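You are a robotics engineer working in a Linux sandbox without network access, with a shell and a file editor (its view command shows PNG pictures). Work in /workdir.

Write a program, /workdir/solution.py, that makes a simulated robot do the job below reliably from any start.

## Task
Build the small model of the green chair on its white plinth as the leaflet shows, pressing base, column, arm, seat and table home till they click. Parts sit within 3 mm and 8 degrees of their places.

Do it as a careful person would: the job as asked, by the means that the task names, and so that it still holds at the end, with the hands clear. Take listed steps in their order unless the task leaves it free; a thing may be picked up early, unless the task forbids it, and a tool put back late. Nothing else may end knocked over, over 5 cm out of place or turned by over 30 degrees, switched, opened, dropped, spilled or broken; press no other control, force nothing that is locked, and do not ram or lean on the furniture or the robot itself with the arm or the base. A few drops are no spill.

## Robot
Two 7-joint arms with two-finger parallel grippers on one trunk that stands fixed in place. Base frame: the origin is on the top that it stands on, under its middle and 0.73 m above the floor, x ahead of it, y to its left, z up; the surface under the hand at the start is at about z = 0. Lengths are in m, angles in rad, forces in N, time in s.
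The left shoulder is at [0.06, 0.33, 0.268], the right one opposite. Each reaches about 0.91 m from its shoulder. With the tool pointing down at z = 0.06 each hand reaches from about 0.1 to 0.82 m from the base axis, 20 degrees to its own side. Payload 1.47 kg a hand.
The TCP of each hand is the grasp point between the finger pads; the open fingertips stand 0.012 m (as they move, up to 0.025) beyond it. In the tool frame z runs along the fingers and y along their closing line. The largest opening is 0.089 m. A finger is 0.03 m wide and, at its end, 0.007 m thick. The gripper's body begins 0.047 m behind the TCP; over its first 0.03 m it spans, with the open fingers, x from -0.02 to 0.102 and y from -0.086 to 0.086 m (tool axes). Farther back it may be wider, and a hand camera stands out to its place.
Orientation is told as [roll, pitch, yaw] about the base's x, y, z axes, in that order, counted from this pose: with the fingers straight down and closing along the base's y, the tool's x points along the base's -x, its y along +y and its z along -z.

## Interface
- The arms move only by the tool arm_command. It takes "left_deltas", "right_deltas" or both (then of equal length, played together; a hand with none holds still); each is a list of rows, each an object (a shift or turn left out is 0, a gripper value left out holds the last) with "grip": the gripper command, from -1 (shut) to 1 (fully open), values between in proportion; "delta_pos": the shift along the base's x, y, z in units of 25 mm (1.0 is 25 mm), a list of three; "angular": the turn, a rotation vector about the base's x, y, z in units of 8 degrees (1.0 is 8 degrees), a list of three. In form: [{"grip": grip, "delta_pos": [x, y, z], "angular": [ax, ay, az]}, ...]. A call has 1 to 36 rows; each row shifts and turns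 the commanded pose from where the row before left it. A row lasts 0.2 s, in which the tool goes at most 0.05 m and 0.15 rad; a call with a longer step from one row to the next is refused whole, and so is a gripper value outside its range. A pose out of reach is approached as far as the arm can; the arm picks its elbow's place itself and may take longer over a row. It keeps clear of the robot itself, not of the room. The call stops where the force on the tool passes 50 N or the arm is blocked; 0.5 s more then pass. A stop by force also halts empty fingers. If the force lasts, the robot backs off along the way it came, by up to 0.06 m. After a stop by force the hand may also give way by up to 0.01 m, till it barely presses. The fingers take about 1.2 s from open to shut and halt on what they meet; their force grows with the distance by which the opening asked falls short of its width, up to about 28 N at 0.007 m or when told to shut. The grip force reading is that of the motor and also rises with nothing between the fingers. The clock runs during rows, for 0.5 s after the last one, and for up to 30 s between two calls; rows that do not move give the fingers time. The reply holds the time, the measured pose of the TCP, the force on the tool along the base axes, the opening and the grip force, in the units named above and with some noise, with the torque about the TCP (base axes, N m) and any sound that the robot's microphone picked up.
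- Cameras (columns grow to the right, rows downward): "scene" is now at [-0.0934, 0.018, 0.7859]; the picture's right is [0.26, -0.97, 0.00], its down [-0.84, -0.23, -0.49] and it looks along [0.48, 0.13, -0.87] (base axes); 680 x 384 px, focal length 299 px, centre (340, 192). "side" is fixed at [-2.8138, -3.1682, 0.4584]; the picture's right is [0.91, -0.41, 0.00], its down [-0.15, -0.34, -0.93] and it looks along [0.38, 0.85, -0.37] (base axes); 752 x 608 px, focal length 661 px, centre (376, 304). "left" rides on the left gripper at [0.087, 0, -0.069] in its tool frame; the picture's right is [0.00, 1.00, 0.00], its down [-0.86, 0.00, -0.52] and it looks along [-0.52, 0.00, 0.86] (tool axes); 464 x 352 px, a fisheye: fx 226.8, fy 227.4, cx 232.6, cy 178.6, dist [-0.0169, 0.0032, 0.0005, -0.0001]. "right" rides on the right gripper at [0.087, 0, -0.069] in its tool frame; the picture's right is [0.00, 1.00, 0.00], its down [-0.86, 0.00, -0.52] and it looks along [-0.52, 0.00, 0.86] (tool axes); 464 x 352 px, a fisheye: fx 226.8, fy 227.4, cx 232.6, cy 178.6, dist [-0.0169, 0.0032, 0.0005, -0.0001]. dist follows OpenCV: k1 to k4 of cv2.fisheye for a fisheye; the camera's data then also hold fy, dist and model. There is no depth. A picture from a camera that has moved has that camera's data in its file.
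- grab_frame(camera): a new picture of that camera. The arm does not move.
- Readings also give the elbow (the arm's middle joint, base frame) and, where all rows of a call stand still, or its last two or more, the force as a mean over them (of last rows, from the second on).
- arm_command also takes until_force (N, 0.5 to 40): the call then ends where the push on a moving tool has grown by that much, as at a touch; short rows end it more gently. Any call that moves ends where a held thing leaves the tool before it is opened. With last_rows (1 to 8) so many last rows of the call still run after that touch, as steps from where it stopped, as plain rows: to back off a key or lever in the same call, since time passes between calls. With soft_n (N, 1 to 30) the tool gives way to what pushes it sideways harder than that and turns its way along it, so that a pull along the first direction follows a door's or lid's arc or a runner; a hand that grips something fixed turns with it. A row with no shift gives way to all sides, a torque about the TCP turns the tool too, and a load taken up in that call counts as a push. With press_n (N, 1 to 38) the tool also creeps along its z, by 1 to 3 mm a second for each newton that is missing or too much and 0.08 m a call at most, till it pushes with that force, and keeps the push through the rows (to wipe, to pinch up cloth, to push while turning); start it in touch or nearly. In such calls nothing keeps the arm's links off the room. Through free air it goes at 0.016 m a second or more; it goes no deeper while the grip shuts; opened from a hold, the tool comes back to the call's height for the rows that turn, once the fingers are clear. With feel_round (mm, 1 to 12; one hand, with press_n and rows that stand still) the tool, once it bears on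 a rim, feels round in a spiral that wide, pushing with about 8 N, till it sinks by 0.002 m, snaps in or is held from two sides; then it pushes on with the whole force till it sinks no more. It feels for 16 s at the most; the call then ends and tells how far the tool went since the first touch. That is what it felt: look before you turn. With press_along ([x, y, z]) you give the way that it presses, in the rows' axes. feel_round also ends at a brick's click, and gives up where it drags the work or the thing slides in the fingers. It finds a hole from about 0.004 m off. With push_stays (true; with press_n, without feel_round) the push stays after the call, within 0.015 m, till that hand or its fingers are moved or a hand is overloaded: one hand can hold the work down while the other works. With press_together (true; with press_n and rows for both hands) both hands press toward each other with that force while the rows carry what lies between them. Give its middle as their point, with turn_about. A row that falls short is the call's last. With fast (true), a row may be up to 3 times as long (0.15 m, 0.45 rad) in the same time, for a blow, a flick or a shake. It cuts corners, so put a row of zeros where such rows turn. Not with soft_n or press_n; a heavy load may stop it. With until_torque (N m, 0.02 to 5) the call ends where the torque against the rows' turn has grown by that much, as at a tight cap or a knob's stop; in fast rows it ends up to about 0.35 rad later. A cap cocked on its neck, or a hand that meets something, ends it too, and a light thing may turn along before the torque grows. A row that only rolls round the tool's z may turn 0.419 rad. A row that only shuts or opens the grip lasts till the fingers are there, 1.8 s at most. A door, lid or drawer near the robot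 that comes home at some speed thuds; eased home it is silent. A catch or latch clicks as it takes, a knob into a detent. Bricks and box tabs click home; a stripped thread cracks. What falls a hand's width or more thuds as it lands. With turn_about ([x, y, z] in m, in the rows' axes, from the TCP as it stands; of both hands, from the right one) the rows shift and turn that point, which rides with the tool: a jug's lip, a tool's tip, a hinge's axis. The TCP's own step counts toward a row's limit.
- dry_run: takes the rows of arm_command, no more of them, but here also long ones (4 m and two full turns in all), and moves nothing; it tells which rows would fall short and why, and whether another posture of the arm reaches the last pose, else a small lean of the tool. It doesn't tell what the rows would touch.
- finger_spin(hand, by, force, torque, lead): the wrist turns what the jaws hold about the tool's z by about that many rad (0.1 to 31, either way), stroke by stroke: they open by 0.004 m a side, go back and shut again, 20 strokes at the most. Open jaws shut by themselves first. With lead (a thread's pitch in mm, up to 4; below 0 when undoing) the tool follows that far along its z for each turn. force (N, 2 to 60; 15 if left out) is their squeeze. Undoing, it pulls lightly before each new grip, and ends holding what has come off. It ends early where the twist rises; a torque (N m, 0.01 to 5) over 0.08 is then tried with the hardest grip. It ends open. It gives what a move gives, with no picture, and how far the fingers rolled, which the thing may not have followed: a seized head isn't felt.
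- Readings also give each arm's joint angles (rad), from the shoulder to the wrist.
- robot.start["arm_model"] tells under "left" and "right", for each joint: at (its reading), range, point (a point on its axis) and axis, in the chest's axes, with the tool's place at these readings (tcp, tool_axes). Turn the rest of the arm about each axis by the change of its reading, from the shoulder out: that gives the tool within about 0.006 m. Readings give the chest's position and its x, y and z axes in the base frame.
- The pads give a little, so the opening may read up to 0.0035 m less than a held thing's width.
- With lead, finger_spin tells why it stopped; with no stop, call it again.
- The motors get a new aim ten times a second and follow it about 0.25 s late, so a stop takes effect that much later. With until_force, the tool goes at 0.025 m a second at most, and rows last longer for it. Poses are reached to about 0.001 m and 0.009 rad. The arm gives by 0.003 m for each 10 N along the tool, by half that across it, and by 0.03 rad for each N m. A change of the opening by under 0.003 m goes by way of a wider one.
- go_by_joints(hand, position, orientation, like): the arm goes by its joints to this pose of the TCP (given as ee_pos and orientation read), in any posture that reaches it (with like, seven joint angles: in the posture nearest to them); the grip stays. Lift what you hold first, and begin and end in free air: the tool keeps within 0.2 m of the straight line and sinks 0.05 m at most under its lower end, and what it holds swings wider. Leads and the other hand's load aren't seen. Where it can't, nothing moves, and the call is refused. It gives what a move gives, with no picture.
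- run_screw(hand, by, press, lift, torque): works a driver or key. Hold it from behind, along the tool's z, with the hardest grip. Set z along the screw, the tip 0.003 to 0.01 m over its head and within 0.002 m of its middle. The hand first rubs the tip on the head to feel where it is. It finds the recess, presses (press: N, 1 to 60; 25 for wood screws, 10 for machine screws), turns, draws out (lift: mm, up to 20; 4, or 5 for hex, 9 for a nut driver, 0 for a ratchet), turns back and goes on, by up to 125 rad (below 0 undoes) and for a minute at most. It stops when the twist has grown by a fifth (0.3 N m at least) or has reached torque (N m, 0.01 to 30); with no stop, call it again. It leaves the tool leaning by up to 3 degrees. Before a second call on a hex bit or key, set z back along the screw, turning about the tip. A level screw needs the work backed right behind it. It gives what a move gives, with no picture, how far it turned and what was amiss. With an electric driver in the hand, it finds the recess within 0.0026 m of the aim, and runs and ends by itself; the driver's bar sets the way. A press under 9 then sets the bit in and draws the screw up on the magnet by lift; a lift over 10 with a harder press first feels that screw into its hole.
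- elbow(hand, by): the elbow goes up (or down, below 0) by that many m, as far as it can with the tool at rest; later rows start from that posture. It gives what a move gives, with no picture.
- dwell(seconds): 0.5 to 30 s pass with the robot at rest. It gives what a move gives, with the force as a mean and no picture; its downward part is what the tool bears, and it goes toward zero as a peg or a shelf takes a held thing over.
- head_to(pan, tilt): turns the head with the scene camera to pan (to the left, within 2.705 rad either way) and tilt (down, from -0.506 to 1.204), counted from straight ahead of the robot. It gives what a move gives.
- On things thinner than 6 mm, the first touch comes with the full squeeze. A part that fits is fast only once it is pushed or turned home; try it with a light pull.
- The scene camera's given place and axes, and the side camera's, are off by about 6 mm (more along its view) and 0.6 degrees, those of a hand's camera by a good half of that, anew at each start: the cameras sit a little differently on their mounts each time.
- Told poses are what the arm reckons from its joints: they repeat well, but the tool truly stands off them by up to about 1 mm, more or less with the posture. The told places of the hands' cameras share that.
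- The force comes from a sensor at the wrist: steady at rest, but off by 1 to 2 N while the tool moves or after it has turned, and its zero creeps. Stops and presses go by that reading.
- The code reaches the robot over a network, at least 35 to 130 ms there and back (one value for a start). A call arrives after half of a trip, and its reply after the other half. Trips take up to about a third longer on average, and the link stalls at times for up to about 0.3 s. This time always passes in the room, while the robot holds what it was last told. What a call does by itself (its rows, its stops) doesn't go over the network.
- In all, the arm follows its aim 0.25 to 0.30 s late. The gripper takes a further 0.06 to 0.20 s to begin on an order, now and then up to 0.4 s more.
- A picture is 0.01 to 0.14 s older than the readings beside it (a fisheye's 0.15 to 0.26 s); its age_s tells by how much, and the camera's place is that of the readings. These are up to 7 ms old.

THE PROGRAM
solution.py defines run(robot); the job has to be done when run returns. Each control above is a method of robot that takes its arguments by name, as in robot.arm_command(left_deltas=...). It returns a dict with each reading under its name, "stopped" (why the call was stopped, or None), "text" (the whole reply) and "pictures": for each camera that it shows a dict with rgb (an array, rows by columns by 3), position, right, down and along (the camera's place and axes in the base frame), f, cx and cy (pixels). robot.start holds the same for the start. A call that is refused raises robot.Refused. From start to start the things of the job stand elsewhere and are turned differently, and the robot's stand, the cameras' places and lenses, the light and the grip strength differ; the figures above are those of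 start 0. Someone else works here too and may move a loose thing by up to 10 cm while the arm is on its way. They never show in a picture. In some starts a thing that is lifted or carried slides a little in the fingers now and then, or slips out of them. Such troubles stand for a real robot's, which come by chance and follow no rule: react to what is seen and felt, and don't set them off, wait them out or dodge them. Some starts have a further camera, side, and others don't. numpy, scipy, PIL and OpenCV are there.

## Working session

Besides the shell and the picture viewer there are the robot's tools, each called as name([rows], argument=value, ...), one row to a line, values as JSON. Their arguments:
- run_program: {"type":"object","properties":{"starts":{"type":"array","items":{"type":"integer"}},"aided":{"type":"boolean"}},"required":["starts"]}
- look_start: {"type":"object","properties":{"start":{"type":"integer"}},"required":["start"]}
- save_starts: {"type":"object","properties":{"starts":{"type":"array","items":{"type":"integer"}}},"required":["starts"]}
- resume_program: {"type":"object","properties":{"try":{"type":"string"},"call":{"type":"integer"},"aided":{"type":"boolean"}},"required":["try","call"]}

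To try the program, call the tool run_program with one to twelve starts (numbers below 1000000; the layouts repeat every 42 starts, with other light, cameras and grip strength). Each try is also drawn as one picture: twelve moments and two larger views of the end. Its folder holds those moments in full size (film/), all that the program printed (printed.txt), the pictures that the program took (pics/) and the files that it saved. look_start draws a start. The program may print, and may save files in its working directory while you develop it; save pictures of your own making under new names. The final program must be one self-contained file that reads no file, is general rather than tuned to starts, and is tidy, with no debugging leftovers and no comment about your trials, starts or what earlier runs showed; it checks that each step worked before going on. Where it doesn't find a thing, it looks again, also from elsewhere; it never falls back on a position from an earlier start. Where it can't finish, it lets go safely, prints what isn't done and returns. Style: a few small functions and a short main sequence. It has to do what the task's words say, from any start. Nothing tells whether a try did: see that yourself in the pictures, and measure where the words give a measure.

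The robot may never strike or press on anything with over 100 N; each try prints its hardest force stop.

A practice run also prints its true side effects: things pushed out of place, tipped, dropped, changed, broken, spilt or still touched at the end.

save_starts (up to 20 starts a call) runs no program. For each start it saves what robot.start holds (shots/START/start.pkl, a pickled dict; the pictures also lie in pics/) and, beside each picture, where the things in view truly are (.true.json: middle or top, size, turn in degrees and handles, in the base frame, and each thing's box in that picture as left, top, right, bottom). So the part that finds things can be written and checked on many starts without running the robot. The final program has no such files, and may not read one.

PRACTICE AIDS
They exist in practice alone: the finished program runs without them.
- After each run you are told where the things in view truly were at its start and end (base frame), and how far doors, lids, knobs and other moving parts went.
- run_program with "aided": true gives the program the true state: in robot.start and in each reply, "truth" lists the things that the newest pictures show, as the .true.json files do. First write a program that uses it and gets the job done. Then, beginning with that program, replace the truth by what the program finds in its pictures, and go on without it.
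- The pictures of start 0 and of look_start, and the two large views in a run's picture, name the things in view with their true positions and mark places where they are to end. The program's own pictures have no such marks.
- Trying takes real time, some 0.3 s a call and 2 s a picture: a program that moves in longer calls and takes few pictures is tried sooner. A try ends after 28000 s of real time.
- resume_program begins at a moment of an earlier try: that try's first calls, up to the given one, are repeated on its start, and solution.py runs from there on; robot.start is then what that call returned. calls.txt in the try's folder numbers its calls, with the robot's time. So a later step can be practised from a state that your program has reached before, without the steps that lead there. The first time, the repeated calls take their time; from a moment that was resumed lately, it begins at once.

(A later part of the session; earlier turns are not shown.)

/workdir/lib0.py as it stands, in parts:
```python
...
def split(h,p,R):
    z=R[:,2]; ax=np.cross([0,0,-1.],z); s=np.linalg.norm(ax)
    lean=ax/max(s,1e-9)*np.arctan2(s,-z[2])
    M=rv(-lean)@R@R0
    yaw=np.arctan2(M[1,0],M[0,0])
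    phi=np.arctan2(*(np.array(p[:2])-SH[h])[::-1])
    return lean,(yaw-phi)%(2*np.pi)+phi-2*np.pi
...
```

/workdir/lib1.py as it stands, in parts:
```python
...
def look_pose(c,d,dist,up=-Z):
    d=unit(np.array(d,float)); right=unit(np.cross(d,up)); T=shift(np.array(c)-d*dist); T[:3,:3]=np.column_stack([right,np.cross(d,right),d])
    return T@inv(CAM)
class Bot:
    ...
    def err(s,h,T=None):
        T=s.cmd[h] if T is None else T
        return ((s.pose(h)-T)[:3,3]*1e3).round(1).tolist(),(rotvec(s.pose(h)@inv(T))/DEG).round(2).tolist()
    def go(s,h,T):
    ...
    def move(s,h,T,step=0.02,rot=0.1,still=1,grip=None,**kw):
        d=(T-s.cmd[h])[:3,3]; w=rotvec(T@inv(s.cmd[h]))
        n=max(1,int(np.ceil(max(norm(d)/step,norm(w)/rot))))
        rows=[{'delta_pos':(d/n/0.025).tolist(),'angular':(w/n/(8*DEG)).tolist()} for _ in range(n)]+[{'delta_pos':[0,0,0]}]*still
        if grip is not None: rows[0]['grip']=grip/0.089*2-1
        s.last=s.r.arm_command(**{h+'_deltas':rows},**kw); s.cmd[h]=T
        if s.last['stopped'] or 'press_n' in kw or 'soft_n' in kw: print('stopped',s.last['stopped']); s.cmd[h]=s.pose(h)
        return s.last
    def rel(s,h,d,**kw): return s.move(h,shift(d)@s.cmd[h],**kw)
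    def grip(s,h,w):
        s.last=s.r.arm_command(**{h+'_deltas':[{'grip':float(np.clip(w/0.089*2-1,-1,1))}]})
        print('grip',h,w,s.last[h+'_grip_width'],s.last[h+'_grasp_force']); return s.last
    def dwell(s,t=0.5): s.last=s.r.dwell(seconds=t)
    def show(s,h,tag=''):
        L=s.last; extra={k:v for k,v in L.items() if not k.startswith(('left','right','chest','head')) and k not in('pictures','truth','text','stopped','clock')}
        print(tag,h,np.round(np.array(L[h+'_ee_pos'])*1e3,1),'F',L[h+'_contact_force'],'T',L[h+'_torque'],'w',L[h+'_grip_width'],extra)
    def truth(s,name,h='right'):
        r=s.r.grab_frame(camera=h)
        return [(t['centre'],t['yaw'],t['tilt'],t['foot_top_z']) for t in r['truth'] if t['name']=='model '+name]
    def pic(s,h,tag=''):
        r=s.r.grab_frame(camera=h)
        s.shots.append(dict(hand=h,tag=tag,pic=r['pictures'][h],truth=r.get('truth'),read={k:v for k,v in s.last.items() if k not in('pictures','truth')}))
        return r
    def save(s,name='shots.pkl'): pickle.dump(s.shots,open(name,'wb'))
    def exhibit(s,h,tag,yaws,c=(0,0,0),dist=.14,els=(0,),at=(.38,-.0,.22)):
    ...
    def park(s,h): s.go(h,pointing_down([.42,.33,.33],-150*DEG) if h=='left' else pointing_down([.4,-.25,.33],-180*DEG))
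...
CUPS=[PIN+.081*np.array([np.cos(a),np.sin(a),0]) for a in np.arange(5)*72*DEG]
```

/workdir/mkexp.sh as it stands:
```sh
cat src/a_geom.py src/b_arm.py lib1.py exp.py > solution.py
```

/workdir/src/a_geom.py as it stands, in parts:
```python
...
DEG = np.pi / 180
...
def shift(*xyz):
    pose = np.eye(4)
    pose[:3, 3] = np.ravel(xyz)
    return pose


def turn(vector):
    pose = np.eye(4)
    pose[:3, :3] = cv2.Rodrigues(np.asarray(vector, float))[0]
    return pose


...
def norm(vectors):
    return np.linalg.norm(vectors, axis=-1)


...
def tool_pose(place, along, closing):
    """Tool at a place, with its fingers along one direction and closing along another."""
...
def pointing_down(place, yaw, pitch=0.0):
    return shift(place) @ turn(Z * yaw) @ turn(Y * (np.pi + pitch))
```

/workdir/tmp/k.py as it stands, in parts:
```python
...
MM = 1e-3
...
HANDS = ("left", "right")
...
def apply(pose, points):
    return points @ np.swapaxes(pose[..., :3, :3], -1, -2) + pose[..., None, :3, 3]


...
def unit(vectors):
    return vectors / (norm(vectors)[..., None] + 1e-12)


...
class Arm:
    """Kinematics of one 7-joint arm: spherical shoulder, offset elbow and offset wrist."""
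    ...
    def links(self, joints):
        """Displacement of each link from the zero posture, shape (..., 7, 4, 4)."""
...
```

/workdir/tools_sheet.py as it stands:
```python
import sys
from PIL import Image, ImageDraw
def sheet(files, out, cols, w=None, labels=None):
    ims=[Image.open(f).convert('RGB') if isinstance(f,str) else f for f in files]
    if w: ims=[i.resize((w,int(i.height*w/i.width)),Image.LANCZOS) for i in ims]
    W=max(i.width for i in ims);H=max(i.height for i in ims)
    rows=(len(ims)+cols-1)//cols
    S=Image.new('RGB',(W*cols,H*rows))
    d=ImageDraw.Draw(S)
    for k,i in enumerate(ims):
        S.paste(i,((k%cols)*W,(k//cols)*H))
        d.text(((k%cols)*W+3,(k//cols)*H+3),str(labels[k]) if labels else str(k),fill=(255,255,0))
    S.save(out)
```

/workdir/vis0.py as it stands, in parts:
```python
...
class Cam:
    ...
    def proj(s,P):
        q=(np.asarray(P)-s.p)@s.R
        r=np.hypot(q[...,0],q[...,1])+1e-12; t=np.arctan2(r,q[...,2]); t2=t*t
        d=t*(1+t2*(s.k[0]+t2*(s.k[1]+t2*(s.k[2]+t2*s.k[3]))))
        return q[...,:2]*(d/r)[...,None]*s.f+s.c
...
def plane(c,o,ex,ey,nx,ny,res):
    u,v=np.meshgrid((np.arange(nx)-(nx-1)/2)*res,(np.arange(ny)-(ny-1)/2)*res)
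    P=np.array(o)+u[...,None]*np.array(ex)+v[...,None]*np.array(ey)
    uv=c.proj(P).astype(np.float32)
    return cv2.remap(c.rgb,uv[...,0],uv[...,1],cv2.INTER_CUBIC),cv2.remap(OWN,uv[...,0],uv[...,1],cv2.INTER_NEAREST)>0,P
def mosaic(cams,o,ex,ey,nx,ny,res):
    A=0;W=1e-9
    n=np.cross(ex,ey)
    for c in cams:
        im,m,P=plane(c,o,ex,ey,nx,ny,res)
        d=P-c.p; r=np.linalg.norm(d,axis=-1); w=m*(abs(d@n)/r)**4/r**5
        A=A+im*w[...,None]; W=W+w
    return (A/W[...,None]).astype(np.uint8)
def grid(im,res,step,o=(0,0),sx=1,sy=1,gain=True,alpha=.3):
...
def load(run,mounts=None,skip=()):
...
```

run_program(starts=[0], aided=true)

```text
start 0: the program ran to its end; ended at 69 s after 56 calls; force stops 0; side effects: none; picture: runs/009_start0/film.png
truly, at the start (base frame, m): model castor middle [0.177, 0.325, 0.011], turned -102.0 degrees; model castor middle [0.279, 0.225, 0.011], turned 33.0 degrees; model castor middle [0.163, -0.056, 0.011], turned -21.0 degrees; model castor middle [0.239, 0.105, 0.024], turned 111.0 degrees; model castor middle [0.157, 0.253, 0.011], turned -165.0 degrees; model tablet middle [0.276, -0.086, 0.03], turned -90.0 degrees; model bottle middle [0.224, 0.179, 0.035], turned -9.0 degrees; model sign middle [0.228, -0.086, 0.027], turned -90.0 degrees; model star base middle [0.439, -0.164, 0.022], turned -93.0 degrees; model column middle [0.34, 0.443, 0.051], turned -91.0 degrees; model swing arm middle [0.128, 0.104, 0.043], turned -117.0 degrees; model seat middle [0.445, 0.361, 0.077], turned -91.0 degrees; model table middle [0.272, -0.216, 0.027], turned -90.0 degrees; leaflet middle [0.635, 0.104, 0.133], turned -90.0 degrees; model parts board middle [0.377, 0.372, 0.014], turned -91.0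 degrees; castor strip middle [0.239, 0.104, 0.007], turned -90.0 degrees
truly, at the end (base frame, m): model castor middle [0.177, 0.325, 0.011], turned -102.0 degrees; model castor middle [0.345, 0.151, 0.027], turned -22.0 degrees; model castor middle [0.489, 0.104, 0.027], turned -114.0 degrees; model castor middle [0.434, 0.18, 0.027], turned 117.0 degrees; model castor middle [0.157, 0.253, 0.011], turned -165.0 degrees; model tablet middle [0.276, -0.086, 0.03], turned -90.0 degrees; model bottle middle [0.224, 0.179, 0.035], turned -9.0 degrees; model sign middle [0.31, 0.104, 0.031], turned -90.0 degrees; model star base middle [0.439, -0.164, 0.022], turned -93.0 degrees; model column middle [0.34, 0.443, 0.051], turned -91.0 degrees; model swing arm middle [0.128, 0.104, 0.043], turned -117.0 degrees; model seat middle [0.445, 0.361, 0.077], turned -91.0 degrees; model table middle [0.272, -0.215, 0.027], turned -90.0 degrees; castor strip middle [0.239, 0.104, 0.007], turned -90.0 degrees; model parts board middle [0.377, 0.372, 0.014], turned -91.0 degrees; leaflet middle [0.635, 0.104, 0.133], turned -90.0 degrees
None
grip right 0.03 0.0295 0.1
([0.0, 0.0, -0.4], [-0.11, 0.11, 0.15])
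grip right 0 0.0166 27.6
go right dq [-0.  0.  0. -0. -0. -0. -0.] ([0.3, 0.5, -0.5], [0.06, 0.11, 0.21]) 1.7 0.9 None
[([0.177, 0.325, 0.011], -102.0, 0, [0.0, 0.022]), ([0.279, 0.225, 0.011], 33.0, 0, [0.0, 0.022]), ([0.489, 0.104, 0.027], -114.0, 0, [0.016, 0.038]), ([0.435, 0.181, 0.036], 112.0, 2, [0.024, 0.047]), ([0.157, 0.253, 0.011], -165.0, 0, [0.0, 0.022])]
 right [435.1 180.8  54.6] F [0.1, 0.2, -0.7] T [-0.03, 0.01, 0.0] w 0.0166 {}
stopped stopped in row 5 (right hand): the force on the tool changed by as much as was asked; the commanded pose now lies on the row's line, as far along as the tool got
 right [435.1 181.2  49.9] F [0.0, -0.1, 0.4] T [-0.06, 0.05, 0.01] w 0.0166 {'stopped in row 5 (right hand)': "the force on the tool changed by as much as was asked; the commanded pose now lies on the row's line, as far along as the tool got"}
grip right 0.026 0.0256 0.0
go right dq [ 0.01 -0.   -0.01  0.    0.01 -0.   -0.01] ([-0.7, 0.3, -0.3], [0.16, 0.0, 0.3]) 1.3 0.5 None
grip right 0.03 0.0295 0.1
([-0.1, 0.5, 2.4], [0.16, -0.16, 0.18])
grip right 0 0.0169 27.0
go right dq [-0.01 -0.    0.01  0.   -0.   -0.   -0.  ] ([0.5, -0.3, -0.3], [0.23, 0.23, 0.03]) 1.5 0.8 None
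[([0.177, 0.325, 0.011], -102.0, 0, [0.0, 0.022]), ([0.342, 0.152, 0.033], -12.0, 0, [0.021, 0.044]), ([0.489, 0.104, 0.027], -114.0, 0, [0.016, 0.038]), ([0.434, 0.18, 0.027], 117.0, 0, [0.016, 0.038]), ([0.157, 0.253, 0.011], -165.0, 0, [0.0, 0.022])]
 right [344.2 151.6  54.5] F [0.0, -0.3, 0.2] T [0.04, 0.0, 0.0] w 0.0169 {}
stopped stopped in row 3 (right hand): the force on the tool changed by as much as was asked; the commanded pose now lies on the row's line, as far along as the tool got
 right [345.  151.4  53.2] F [1.6, -0.1, 0.4] T [-0.05, 0.01, 0.0] w 0.0169 {'stopped in row 3 (right hand)': "the force on the tool changed by as much as was asked; the commanded pose now lies on the row's line, as far along as the tool got"}
grip right 0.026 0.0263 0.1
go left dq [-0.02 -0.01  0.04  0.   -0.01 -0.    0.01] ([-0.1, -0.3, 0.5], [-0.07, -0.11, 0.11]) 2.0 0.8 None
refused it found no way there; nothing moved
refused it found no way there; nothing moved
[([0.177, 0.325, 0.011], -102.0, 0, [0.0, 0.022]), ([0.345, 0.151, 0.027], -22.0, 0, [0.016, 0.038]), ([0.489, 0.104, 0.027], -114.0, 0, [0.016, 0.038]), ([0.434, 0.18, 0.027], 117.0, 0, [0.016, 0.038]), ([0.157, 0.253, 0.011], -165.0, 0, [0.0, 0.022])]
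```

```bash
cd /workdir; cat > tmp/sph.py <<'E'
import sys; sys.path.insert(0,'.'); sys.path.insert(0,'tmp')
from vis0 import *
from k import *
LINKS=[(0,[(0,0,-250,62),(0,0,-190,50),(0,0,-130,50),(0,0,-70,50),(0,10,0,58)]),
(1,[(0,-65,0,52),(0,-65,55,48),(0,-40,110,50),(0,0,165,50)]),
(2,[(0,0,215,47),(25,0,255,47),(52,-10,293,50),(52,30,293,48)]),
(3,[(52,80,293,47),(15,75,335,42),(-20,40,385,46),(-25,0,440,46)]),
(4,[(-25,0,490,43),(-25,5,535,42),(-25,45,585,35),(-25,60,635,42)]),
(5,[(-25,15,635,43),(-25,-25,635,45),(-65,-10,640,48),(-101,0,632,46),(-101,0,680,42),(-101,0,725,42)])]
M=pickle.load(open('tmp/006_start0_mount.pkl','rb'))
C=load('008_start0',M)
st=pickle.load(open('shots/0/start.pkl','rb'))
A={h:Arm(st['arm_model'][h],np.array(st['chest position'])) for h in HANDS}
def sph(h,q):
    L=A[h].links(q); out=[]
    for k,S in LINKS:
        S=np.array(S)*MM; out.append(np.c_[apply(L[k],S[:,:3]+A[h].points[0]),S[:,3]])
    return np.concatenate(out)
ims=[]
for n in (0,3,11,15,17,12):
    s=pickle.load(open(f'shots/{n}/start.pkl','rb')); p=s['pictures']['scene']; im=p['rgb'].copy()
    for h in HANDS:
        for x in sph(h,s[h+'_joint angles']):
            d=x[:3]-p['position']; z=d@p['along']
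            if z<.05: continue
            u=unit(np.cross(d,Z)); v=unit(np.cross(d,u)); a=np.linspace(0,6.3,30)[:,None]
            D=d+x[3]/np.sqrt(1-x[3]**2/(d@d))*(u*np.cos(a)+v*np.sin(a))
            cv2.polylines(im,[np.c_[D@p['right']/(D@p['along'])*p['f']+p['cx'],D@p['down']/(D@p['along'])*p['f']+p['cy']].astype(np.int32)],0,(255,0,0),1)
    ims.append(Image.fromarray(im))
sheet(ims,'tmp/s.png',2)
E
python3 tmp/sph.py
```

```text
(no output)
```

View /workdir/tmp/s.png

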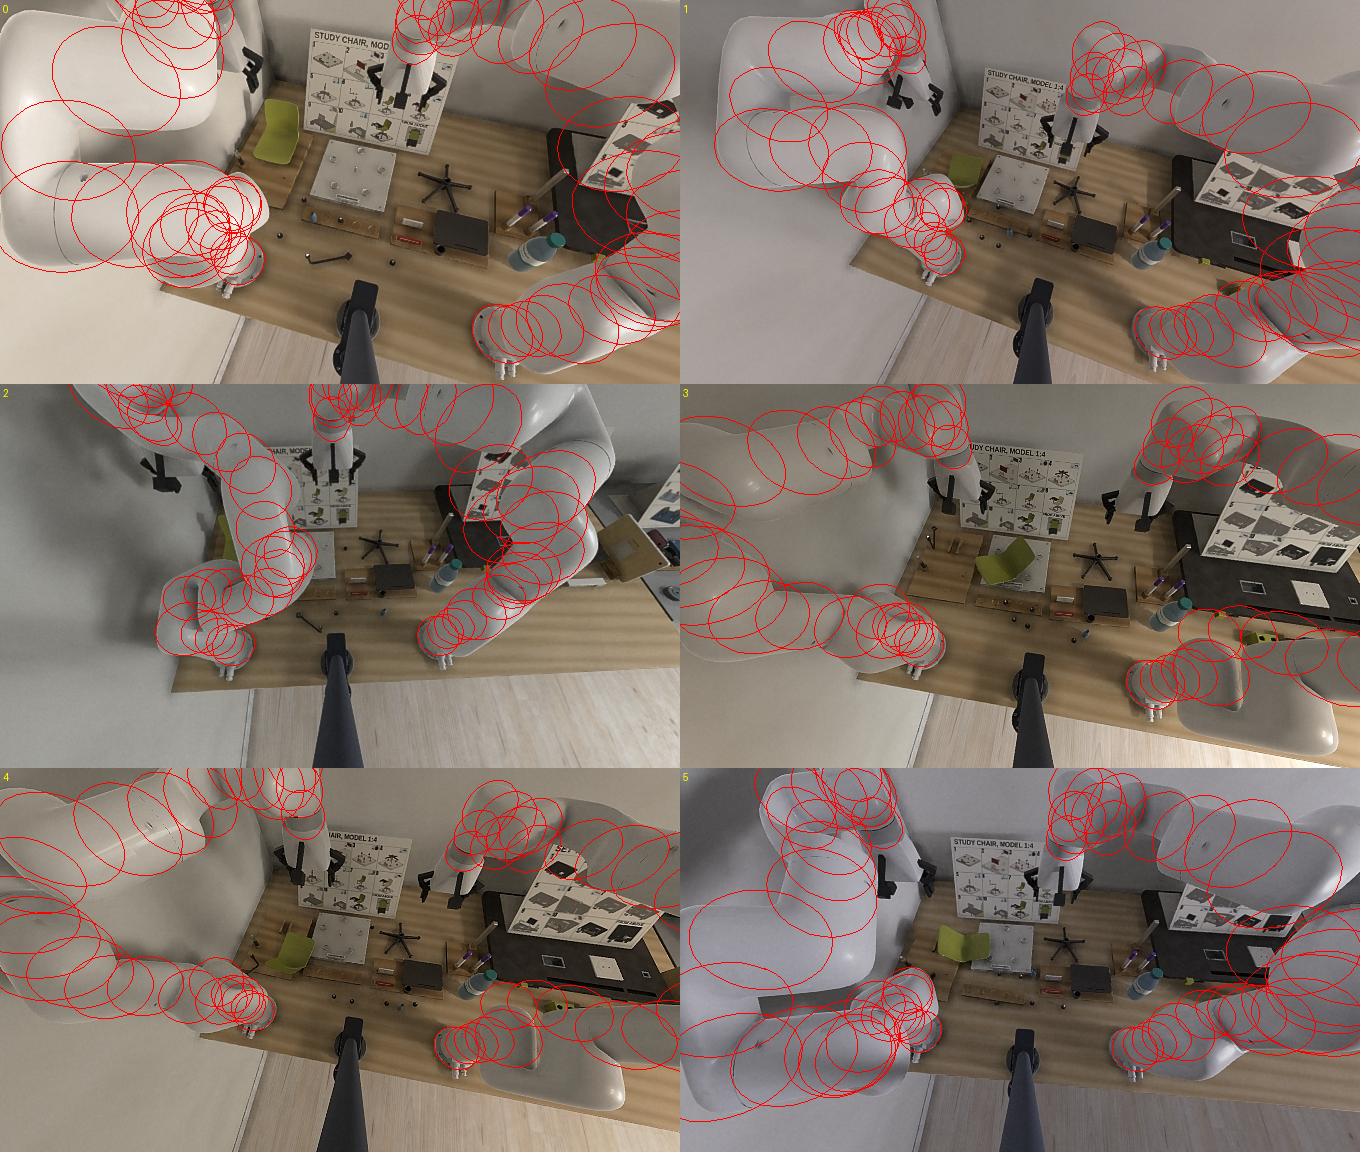

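```bash
cd /workdir; python3 - <<'E'
s=open('tmp/sph.py').read()
a=s.index('LINKS=');b=s.index('M=pickle')
s=s[:a]+'''LINKS=[(0,[(0,0,-262,64),(0,0,-210,50),(0,0,-160,50),(0,0,-110,50),(0,0,-55,52),(0,0,0,62)]),
(1,[(0,-50,0,52),(0,-90,0,52),(0,-95,55,48),(0,-85,110,52),(0,-40,115,52),(0,0,125,58),(0,0,175,48)]),
(2,[(0,0,220,48),(25,0,260,48),(52,0,293,54),(52,40,293,46)]),
(3,[(52,85,293,48),(15,88,335,44),(-22,82,375,48),(-25,40,380,46),(-25,0,385,52),(-25,0,440,45)]),
(4,[(-25,0,490,44),(-25,0,535,44),(-25,25,585,38),(-25,35,635,42)]),
(5,[(-25,-10,635,43),(-25,-55,635,45),(-65,-40,635,45),(-101,0,630,52),(-101,0,680,43),(-101,0,725,43)])]
'''+s[b:]
s=s.replace("S=np.array(S)*MM;","S=np.array(S)*MM*[1,1 if h=='left' else -1,1,1];")
s=s.replace("for n in (0,3,11,15,17,12)","for n in (3,11,15,12)")
s=s.replace("sheet(ims,","""for i in (15,19):
    c=C[i]; im=c.rgb.copy()
    for x in sph('left',c.s['read']['left_joint angles']):
        d=x[:3]-c.p;u=unit(np.cross(d,Z)); v=unit(np.cross(d,u)); a=np.linspace(0,6.3,30)[:,None]
        cv2.polylines(im,[c.proj(x[:3]+x[3]/np.sqrt(1-x[3]**2/(d@d))*(u*np.cos(a)+v*np.sin(a))).astype(np.int32)],0,(255,0,0),1)
    ims.append(Image.fromarray(im).rotate(180).crop((0,50,464,312)).resize((680,384)))
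sheet(ims,""")
open('tmp/sph.py','w').write(s)
E
python3 tmp/sph.py
```

```text
(no output)
```

View /workdir/tmp/s.png

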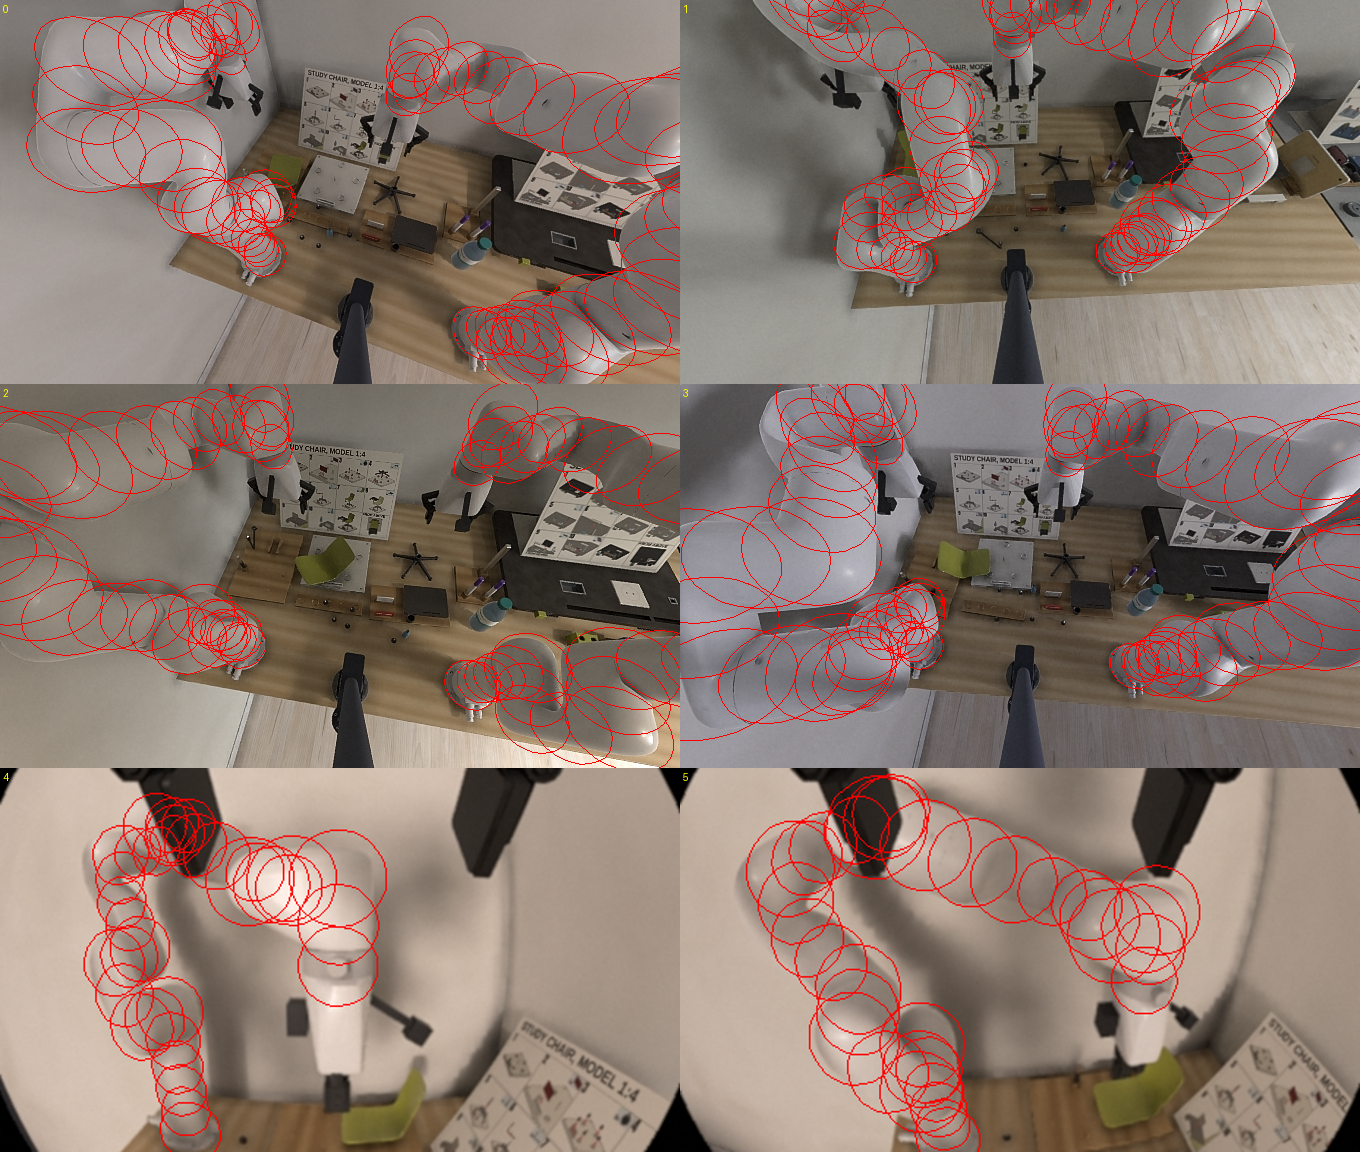

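```bash
cd /workdir
cat > exp.py <<'E'
def run(robot):
    b=Bot(robot); h='left'
    b.park('right')
    for k,c in ((3,[.157,.253,0]),(4,[.177,.325,0])):
        d=unit(np.array(c)-[.06,.33,0]); a=30*DEG
        along=-Z*np.cos(a)-d*np.sin(a)
        T=tool_pose(np.array(c)+[0,0,.011]-along*.0205,along,np.cross(d,Z)); T=T@shift(-.008,0,0)
        if not b.go(h,shift(d*.06+Z*.1)@T): continue
        b.grip(h,.03); b.move(h,T); print(b.err(h,T)); b.pic(h,'castor pre'); b.grip(h,0); b.rel(h,d*.06+Z*.1); b.pic(h,'castor own')
        G=shift(CUPS[k]+Z*.016)@turn(Z*-1.2)@shift(-np.array(c))@T
        b.go(h,shift(0,0,.08)@G)
        b.move(h,shift(0,0,.008)@G); b.rel(h,[0,0,-.02],step=.002,until_force=3)
        b.grip(h,.026); b.rel(h,[0,0,.08])
    print(b.truth('castor'))
    b.grip(h,.089)
    b.park(h); h='right'; b.grip(h,.089)
    for az in (90,130):
        b.go(h,shift(0,0,.08)@look_pose(CUPS[4]+Z*.03,[np.cos(az*DEG),np.sin(az*DEG),-.25],.06)); b.rel(h,[0,0,-.08]); b.dwell(); b.pic(h,'castor close'); b.rel(h,[0,0,.08])
    b.go(h,pointing_down([.44,-.164,.16],-183*DEG))
    b.grip(h,.04); b.rel(h,[0,0,-.099]); b.show(h); b.grip(h,0); b.rel(h,[0,0,.12])
    b.exhibit(h,'star',[-180,-198,-216],(0,0,-.035),.13,(0,15))
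    b.save()
E
sh mkexp.sh; sed -i "s/^        print('go',h.*/        if s.last['stopped']: print('go',h,s.last['stopped'])/; s/print('stopped',s.last\['stopped'\])/print('stopped',str(s.last['stopped'])[:70])/; s/not k.startswith(('left'/not k.startswith(('stopped','left'/" lib1.py; sh mkexp.sh
```

```text
(no output)
```

resume_program(try="009_start0", call=56, aided=true)

```text
refused: call: 1 to 54 in that try
```

resume_program(try="009_start0", call=54, aided=true)

```text
start 0: the program ran to its end; ended at 155 s after 67 calls; force stops 0; side effects: model star is still touched; picture: runs/010_start0/film.png
truly, at the start (base frame, m): model castor middle [0.177, 0.325, 0.011], turned -102.0 degrees; model castor middle [0.279, 0.225, 0.011], turned 33.0 degrees; model castor middle [0.163, -0.056, 0.011], turned -21.0 degrees; model castor middle [0.239, 0.105, 0.024], turned 111.0 degrees; model castor middle [0.157, 0.253, 0.011], turned -165.0 degrees; model tablet middle [0.276, -0.086, 0.03], turned -90.0 degrees; model bottle middle [0.224, 0.179, 0.035], turned -9.0 degrees; model sign middle [0.228, -0.086, 0.027], turned -90.0 degrees; model star base middle [0.439, -0.164, 0.022], turned -93.0 degrees; model column middle [0.34, 0.443, 0.051], turned -91.0 degrees; model swing arm middle [0.128, 0.104, 0.043], turned -117.0 degrees; model seat middle [0.445, 0.361, 0.077], turned -91.0 degrees; model table middle [0.272, -0.216, 0.027], turned -90.0 degrees; leaflet middle [0.635, 0.104, 0.133], turned -90.0 degrees; model parts board middle [0.377, 0.372, 0.014], turned -91.0 degrees; castor strip middle [0.239, 0.104, 0.007], turned -90.0 degrees
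truly, at the end (base frame, m): model castor middle [0.433, 0.028, 0.027], turned -169.0 degrees; model castor middle [0.345, 0.151, 0.027], turned -22.0 degrees; model castor middle [0.489, 0.104, 0.027], turned -114.0 degrees; model castor middle [0.434, 0.18, 0.027], turned 117.0 degrees; model castor middle [0.344, 0.057, 0.027], turned 126.0 degrees; model tablet middle [0.276, -0.086, 0.03], turned -90.0 degrees; model bottle middle [0.224, 0.179, 0.035], turned -9.0 degrees; model sign middle [0.31, 0.104, 0.031], turned -90.0 degrees; model star base middle [0.379, 0.0, 0.181], turned -90.0 degrees; model column middle [0.34, 0.443, 0.051], turned -91.0 degrees; model swing arm middle [0.128, 0.104, 0.043], turned -117.0 degrees; model seat middle [0.445, 0.361, 0.077], turned -91.0 degrees; model table middle [0.272, -0.215, 0.027], turned -90.0 degrees; castor strip middle [0.239, 0.104, 0.007], turned -90.0 degrees; model table rest middle [0.274, -0.169, 0.014], turned -90.0 degrees; leaflet middle [0.635, 0.104, 0.133], turned -90.0 degrees
grip left 0.03 0.0295 0.1
([-0.2, -0.1, -0.2], [0.02, -0.13, 0.19])
grip left 0 0.0169 28.1
stopped stopped in row 5 (left hand): the force on the tool changed by as much
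grip left 0.026 0.0263 0.0
grip left 0.03 0.0302 0.0
([-0.7, -0.4, -0.3], [0.0, 0.02, 0.06])
grip left 0 0.0169 27.9
stopped stopped in row 5 (left hand): the force on the tool changed by as much
grip left 0.026 0.0263 0.1
[([0.433, 0.028, 0.027], -169.0, 0, [0.016, 0.038]), ([0.489, 0.104, 0.027], -114.0, 0, [0.016, 0.038]), ([0.434, 0.18, 0.027], 117.0, 0, [0.016, 0.038]), ([0.344, 0.057, 0.027], 126.0, 0, [0.016, 0.038])]
grip left 0.089 0.0889 0.1
grip right 0.089 0.0889 0.0
grip right 0.04 0.0403 0.0
 right [ 440.  -164.3   60.6] F [-0.2, 0.4, -0.1] T [-0.07, -0.03, 0.01] w 0.0403 {}
grip right 0 0.0227 28.6
refused it found no way there; nothing moved
```

```bash
cd /workdir; cat >> vis0.py <<'E'
def facing(c,o,nx,ny,res,step=.005,z0=0,gain=.6):
    d=np.array(o)-c.p; ex=np.cross(d,[0,0,1]); ex/=np.linalg.norm(ex)
    return grid(plane(c,o,ex,[0,0,-1],nx,ny,res)[0],res,step,(0,o[2]-z0),1,-1,gain=gain,alpha=.22)
def tr(c,name): return [t for t in c.s['truth'] if t['name']=='model '+name]
M0=pickle.load(open('/workdir/tmp/006_start0_mount.pkl','rb'))
E
python3 -c "
from vis0 import *
C=load('010_start0',M0)
print([(i,c.tag) for i,c in enumerate(C)])
ims=[facing(C[i],[.433,.028,.028],560,420,.00008,.002,.016) for i in (4,5)]
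ims+=[Image.fromarray(C[3].rgb).crop((182,160,282,260)).resize((420,420),Image.BICUBIC)]
sheet(ims,'tmp/a.png',3)
ims=[facing(C[i],[.379,0,.181],950,330,.0002,.005,.159) for i in (6,7,8)]+[Image.fromarray(C[-1].rgb)]
sheet(ims,'tmp/s.png',2)
"
```

```text
[(0, 'castor pre'), (1, 'castor own'), (2, 'castor pre'), (3, 'castor own'), (4, 'castor close'), (5, 'castor close'), (6, 'star -180 0'), (7, 'star -198 0'), (8, 'star -216 0'), (9, 'star -216 15'), (10, 'star -198 15'), (11, 'star -180 15'), (12, 'star own')]
```

View /workdir/tmp/a.png

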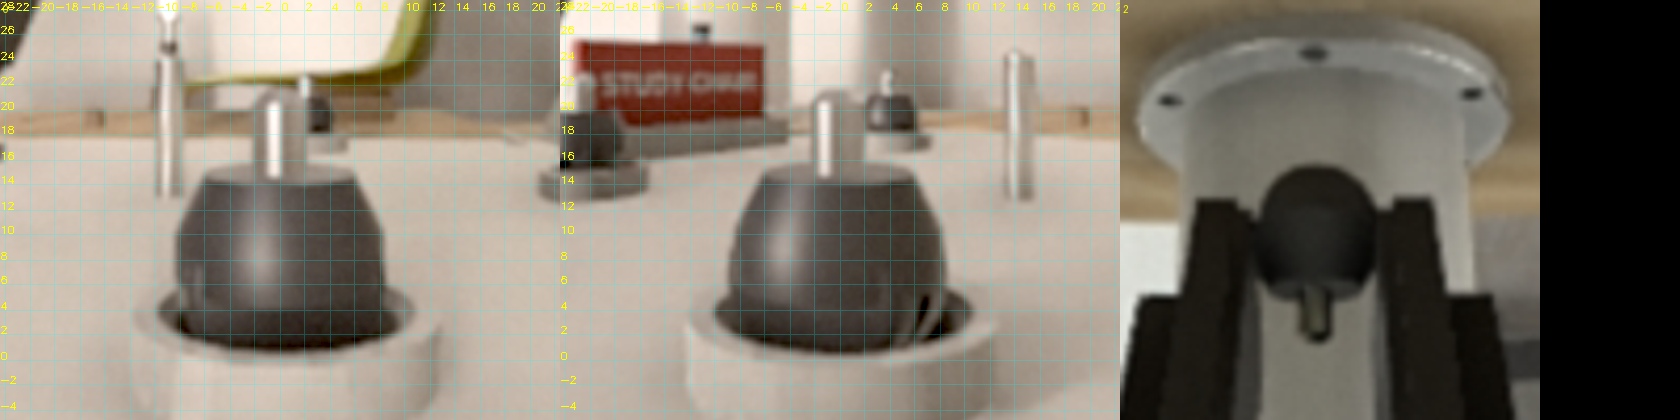

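View /workdir/tmp/s.png

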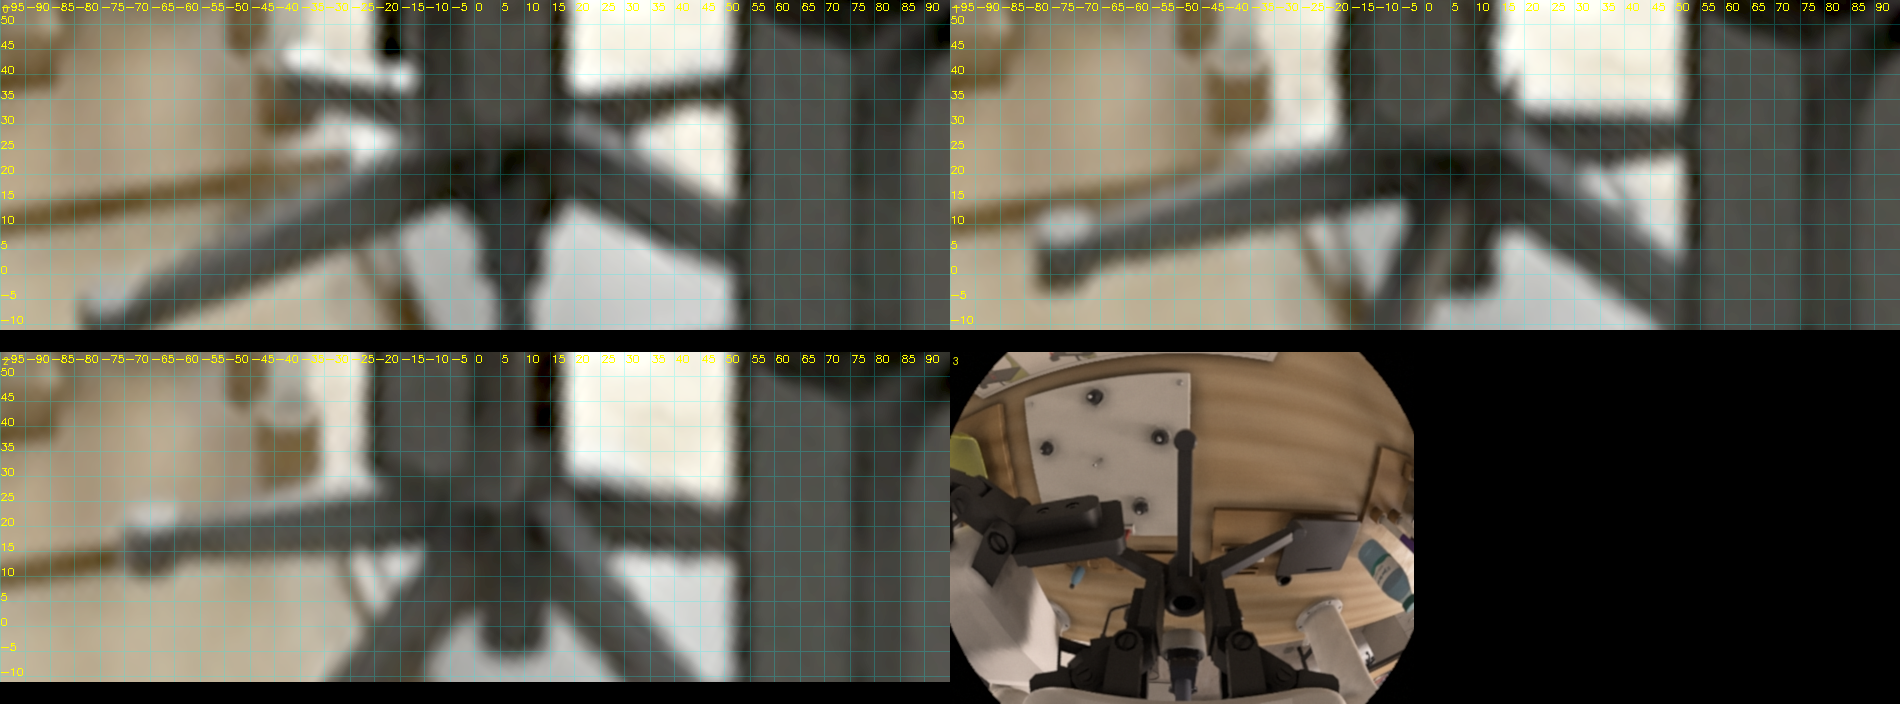

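```bash
cd /workdir; python3 -c "
from vis0 import *
C=load('010_start0',M0)
ims=[facing(C[i],[.379,0,.181],950,400,.0002,.005,.159) for i in (9,11)]
sheet(ims,'tmp/s.png',2)
"
cat > exp.py <<'E'
def run(robot):
    b=Bot(robot); h='right'
    b.go(h,pointing_down([.411,.104,.13],-180*DEG)); b.dwell()
    print(b.truth('star base'))
    b.rel(h,[0,0,-.03]); b.show(h)
    for k in range(14):
        r=b.rel(h,[0,0,-.002],until_force=25); b.show(h)
        if r['stopped'] or r[h+'_contact_force'][2]>30: break
        if 'sound' in r['text'] or 'click' in r['text']: print([l for l in r['text'].split('\n') if 'sound' in l or 'click' in l])
    print(b.truth('star base'),b.truth('castor'))
    b.grip(h,.04); b.rel(h,[0,0,.08]); print(b.truth('star base'))
    b.grip(h,.089); b.park(h)
    h='left'
    for az in (45,80):
        if b.go(h,shift(0,-0.03,.1)@look_pose([.34,.443,.07],[np.cos(az*DEG),np.sin(az*DEG),-.5],.16)): b.rel(h,[0,0.03,-.1]); b.dwell(); b.pic(h,'column close'); b.rel(h,[0,-0.03,.1])
    b.save()
E
sh mkexp.sh
```

```text
(no output)
```

View /workdir/tmp/s.png

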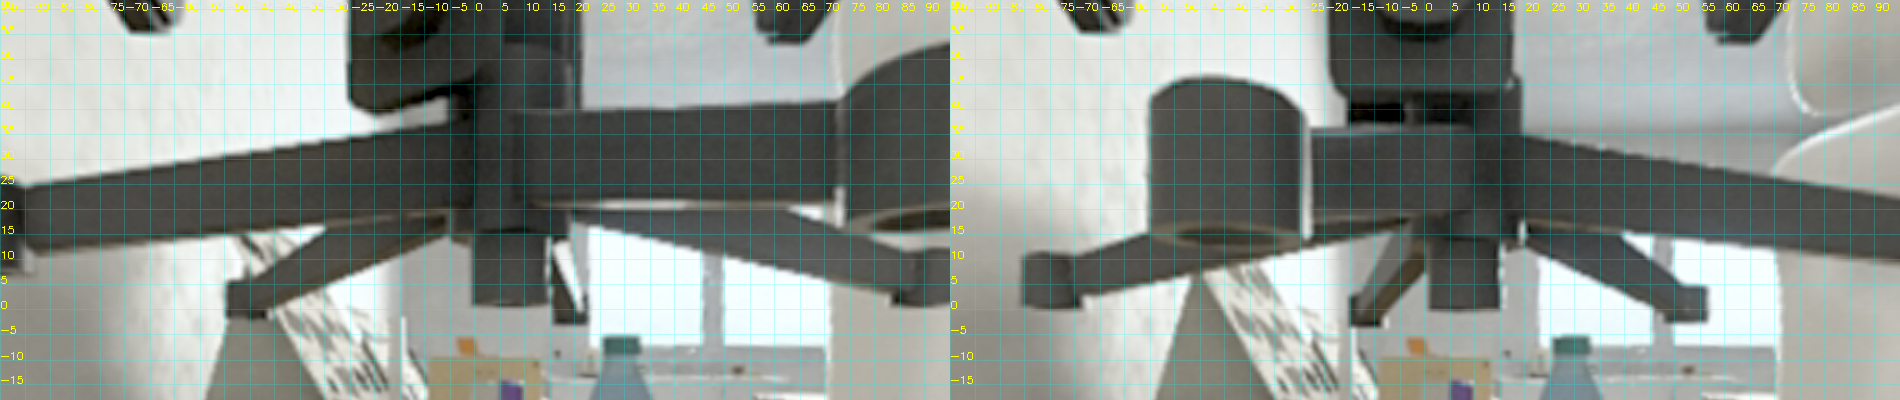

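resume_program(try="010_start0", call=120, aided=true)

```text
start 0: the program ran to its end; ended at 190 s after 32 calls; force stops 0; side effects: none; picture: runs/011_start0/film.png
truly, at the start (base frame, m): model castor middle [0.177, 0.325, 0.011], turned -102.0 degrees; model castor middle [0.279, 0.225, 0.011], turned 33.0 degrees; model castor middle [0.163, -0.056, 0.011], turned -21.0 degrees; model castor middle [0.239, 0.105, 0.024], turned 111.0 degrees; model castor middle [0.157, 0.253, 0.011], turned -165.0 degrees; model tablet middle [0.276, -0.086, 0.03], turned -90.0 degrees; model bottle middle [0.224, 0.179, 0.035], turned -9.0 degrees; model sign middle [0.228, -0.086, 0.027], turned -90.0 degrees; model star base middle [0.439, -0.164, 0.022], turned -93.0 degrees; model column middle [0.34, 0.443, 0.051], turned -91.0 degrees; model swing arm middle [0.128, 0.104, 0.043], turned -117.0 degrees; model seat middle [0.445, 0.361, 0.077], turned -91.0 degrees; model table middle [0.272, -0.216, 0.027], turned -90.0 degrees; leaflet middle [0.635, 0.104, 0.133], turned -90.0 degrees; model parts board middle [0.377, 0.372, 0.014], turned -91.0 degrees; castor strip middle [0.239, 0.104, 0.007], turned -90.0 degrees
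truly, at the end (base frame, m): model castor middle [0.433, 0.028, 0.027], turned -169.0 degrees; model castor middle [0.345, 0.15, 0.027], turned -22.0 degrees; model castor middle [0.489, 0.104, 0.027], turned -114.0 degrees; model castor middle [0.434, 0.18, 0.027], turned 117.0 degrees; model castor middle [0.344, 0.057, 0.027], turned 126.0 degrees; model tablet middle [0.276, -0.086, 0.03], turned -90.0 degrees; model bottle middle [0.224, 0.179, 0.035], turned -9.0 degrees; model sign middle [0.31, 0.104, 0.031], turned -90.0 degrees; model star base middle [0.412, 0.109, 0.064], turned -92.0 degrees; model column middle [0.34, 0.443, 0.051], turned -91.0 degrees; model swing arm middle [0.128, 0.104, 0.043], turned -117.0 degrees; model seat middle [0.445, 0.361, 0.077], turned -91.0 degrees; model table middle [0.272, -0.215, 0.027], turned -90.0 degrees; model parts board middle [0.377, 0.372, 0.014], turned -91.0 degrees; lamp post middle [0.434, -0.401, 0.097], turned -90.0 degrees; board marker middle [0.342, -0.339, 0.071], turned -90.0 degrees
[([0.41, 0.104, 0.091], -90.0, 0, [0.069, 0.113])]
 right [411.8 104.9 103.1] F [-0.5, 0.3, 5.5] T [-0.04, 0.07, 0.0] w 0.0227 {}
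 right [411.9 105.  103.1] F [-1.6, -1.4, 8.5] T [-0.07, 0.09, 0.01] w 0.0227 {}
 right [412.  105.2 103.1] F [-2.5, -2.7, 11.8] T [-0.18, 0.19, 0.0] w 0.0227 {}
 right [412.1 106.2 103. ] F [-2.9, -3.0, 14.6] T [-0.21, 0.26, 0.01] w 0.0227 {}
 right [412.2 106.6 102.8] F [-3.0, -2.5, 16.9] T [-0.14, 0.21, 0.0] w 0.023 {}
 right [412.5 107.2 102.4] F [-3.2, -2.5, 18.1] T [-0.23, 0.24, 0.0] w 0.023 {}
 right [412.8 107.8 102.3] F [-3.6, -2.0, 20.7] T [-0.26, 0.29, 0.0] w 0.023 {}
 right [412.9 108.2 102. ] F [-4.0, -3.5, 23.5] T [-0.22, 0.28, 0.01] w 0.023 {}
 right [413.9 107.8 100. ] F [-3.3, -3.1, 24.0] T [-0.21, 0.28, 0.02] w 0.023 {}
 right [413.8 108.1  99.7] F [-3.3, -3.5, 26.2] T [-0.37, 0.36, 0.01] w 0.023 {}
 right [413.7 108.7  99.6] F [-4.4, -3.9, 28.0] T [-0.35, 0.33, 0.0] w 0.023 {}
 right [414.  108.6  99.4] F [-4.8, -5.1, 30.9] T [-0.38, 0.43, 0.01] w 0.023 {}
[([0.412, 0.108, 0.064], -92.0, 2, [0.039, 0.09])] [([0.433, 0.028, 0.027], -169.0, 0, [0.016, 0.038]), ([0.489, 0.104, 0.027], -114.0, 0, [0.016, 0.038]), ([0.434, 0.18, 0.027], 117.0, 0, [0.016, 0.038]), ([0.344, 0.057, 0.027], 126.0, 0, [0.016, 0.038])]
grip right 0.04 0.04 0.1
[([0.412, 0.109, 0.064], -92.0, 4, [0.035, 0.094])]
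grip right 0.089 0.0889 0.0
stopped stopped in row 6 (left hand): the arm was blocked (forearm on somethin
stopped stopped in row 2 (left hand): the arm was blocked (forearm on somethin
```

```bash
cd /workdir
python3 -c "
from vis0 import *
C=load('006_start0')
ims=[grid(mosaic([C[i] for i in (21,23,24,25,28)],[.272,-.216,z],[0,-1,0],[-1,0,0],620,600,.00025),.00025,.01,(0,0),-1,-1,gain=.6) for z in (.035,)]
ims.append(grid(mosaic([C[i] for i in (16,20)],[.4313,-.1637,.012],[0,-1,0],[-1,0,0],620,600,.0003),.0003,.01,(0,0),-1,-1,gain=.6))
ims.append(grid(mosaic([C[i] for i in (12,32,33,35,36)],[.128,.104,.006],[0,-1,0],[-1,0,0],620,600,.00025),.00025,.01,(0,0),-1,-1,gain=.6))
ims+=[facing(C[38],[.224,.179,.035],620,400,.00018,.005,.012),facing(C[10],[.34,.443,.051],620,400,.00025,.005,.012),facing(C[22],[.272,-.15,.03],620,400,.00025,.005,.0)]
sheet(ims,'tmp/s.png',3)
"
```

```text
(no output)
```

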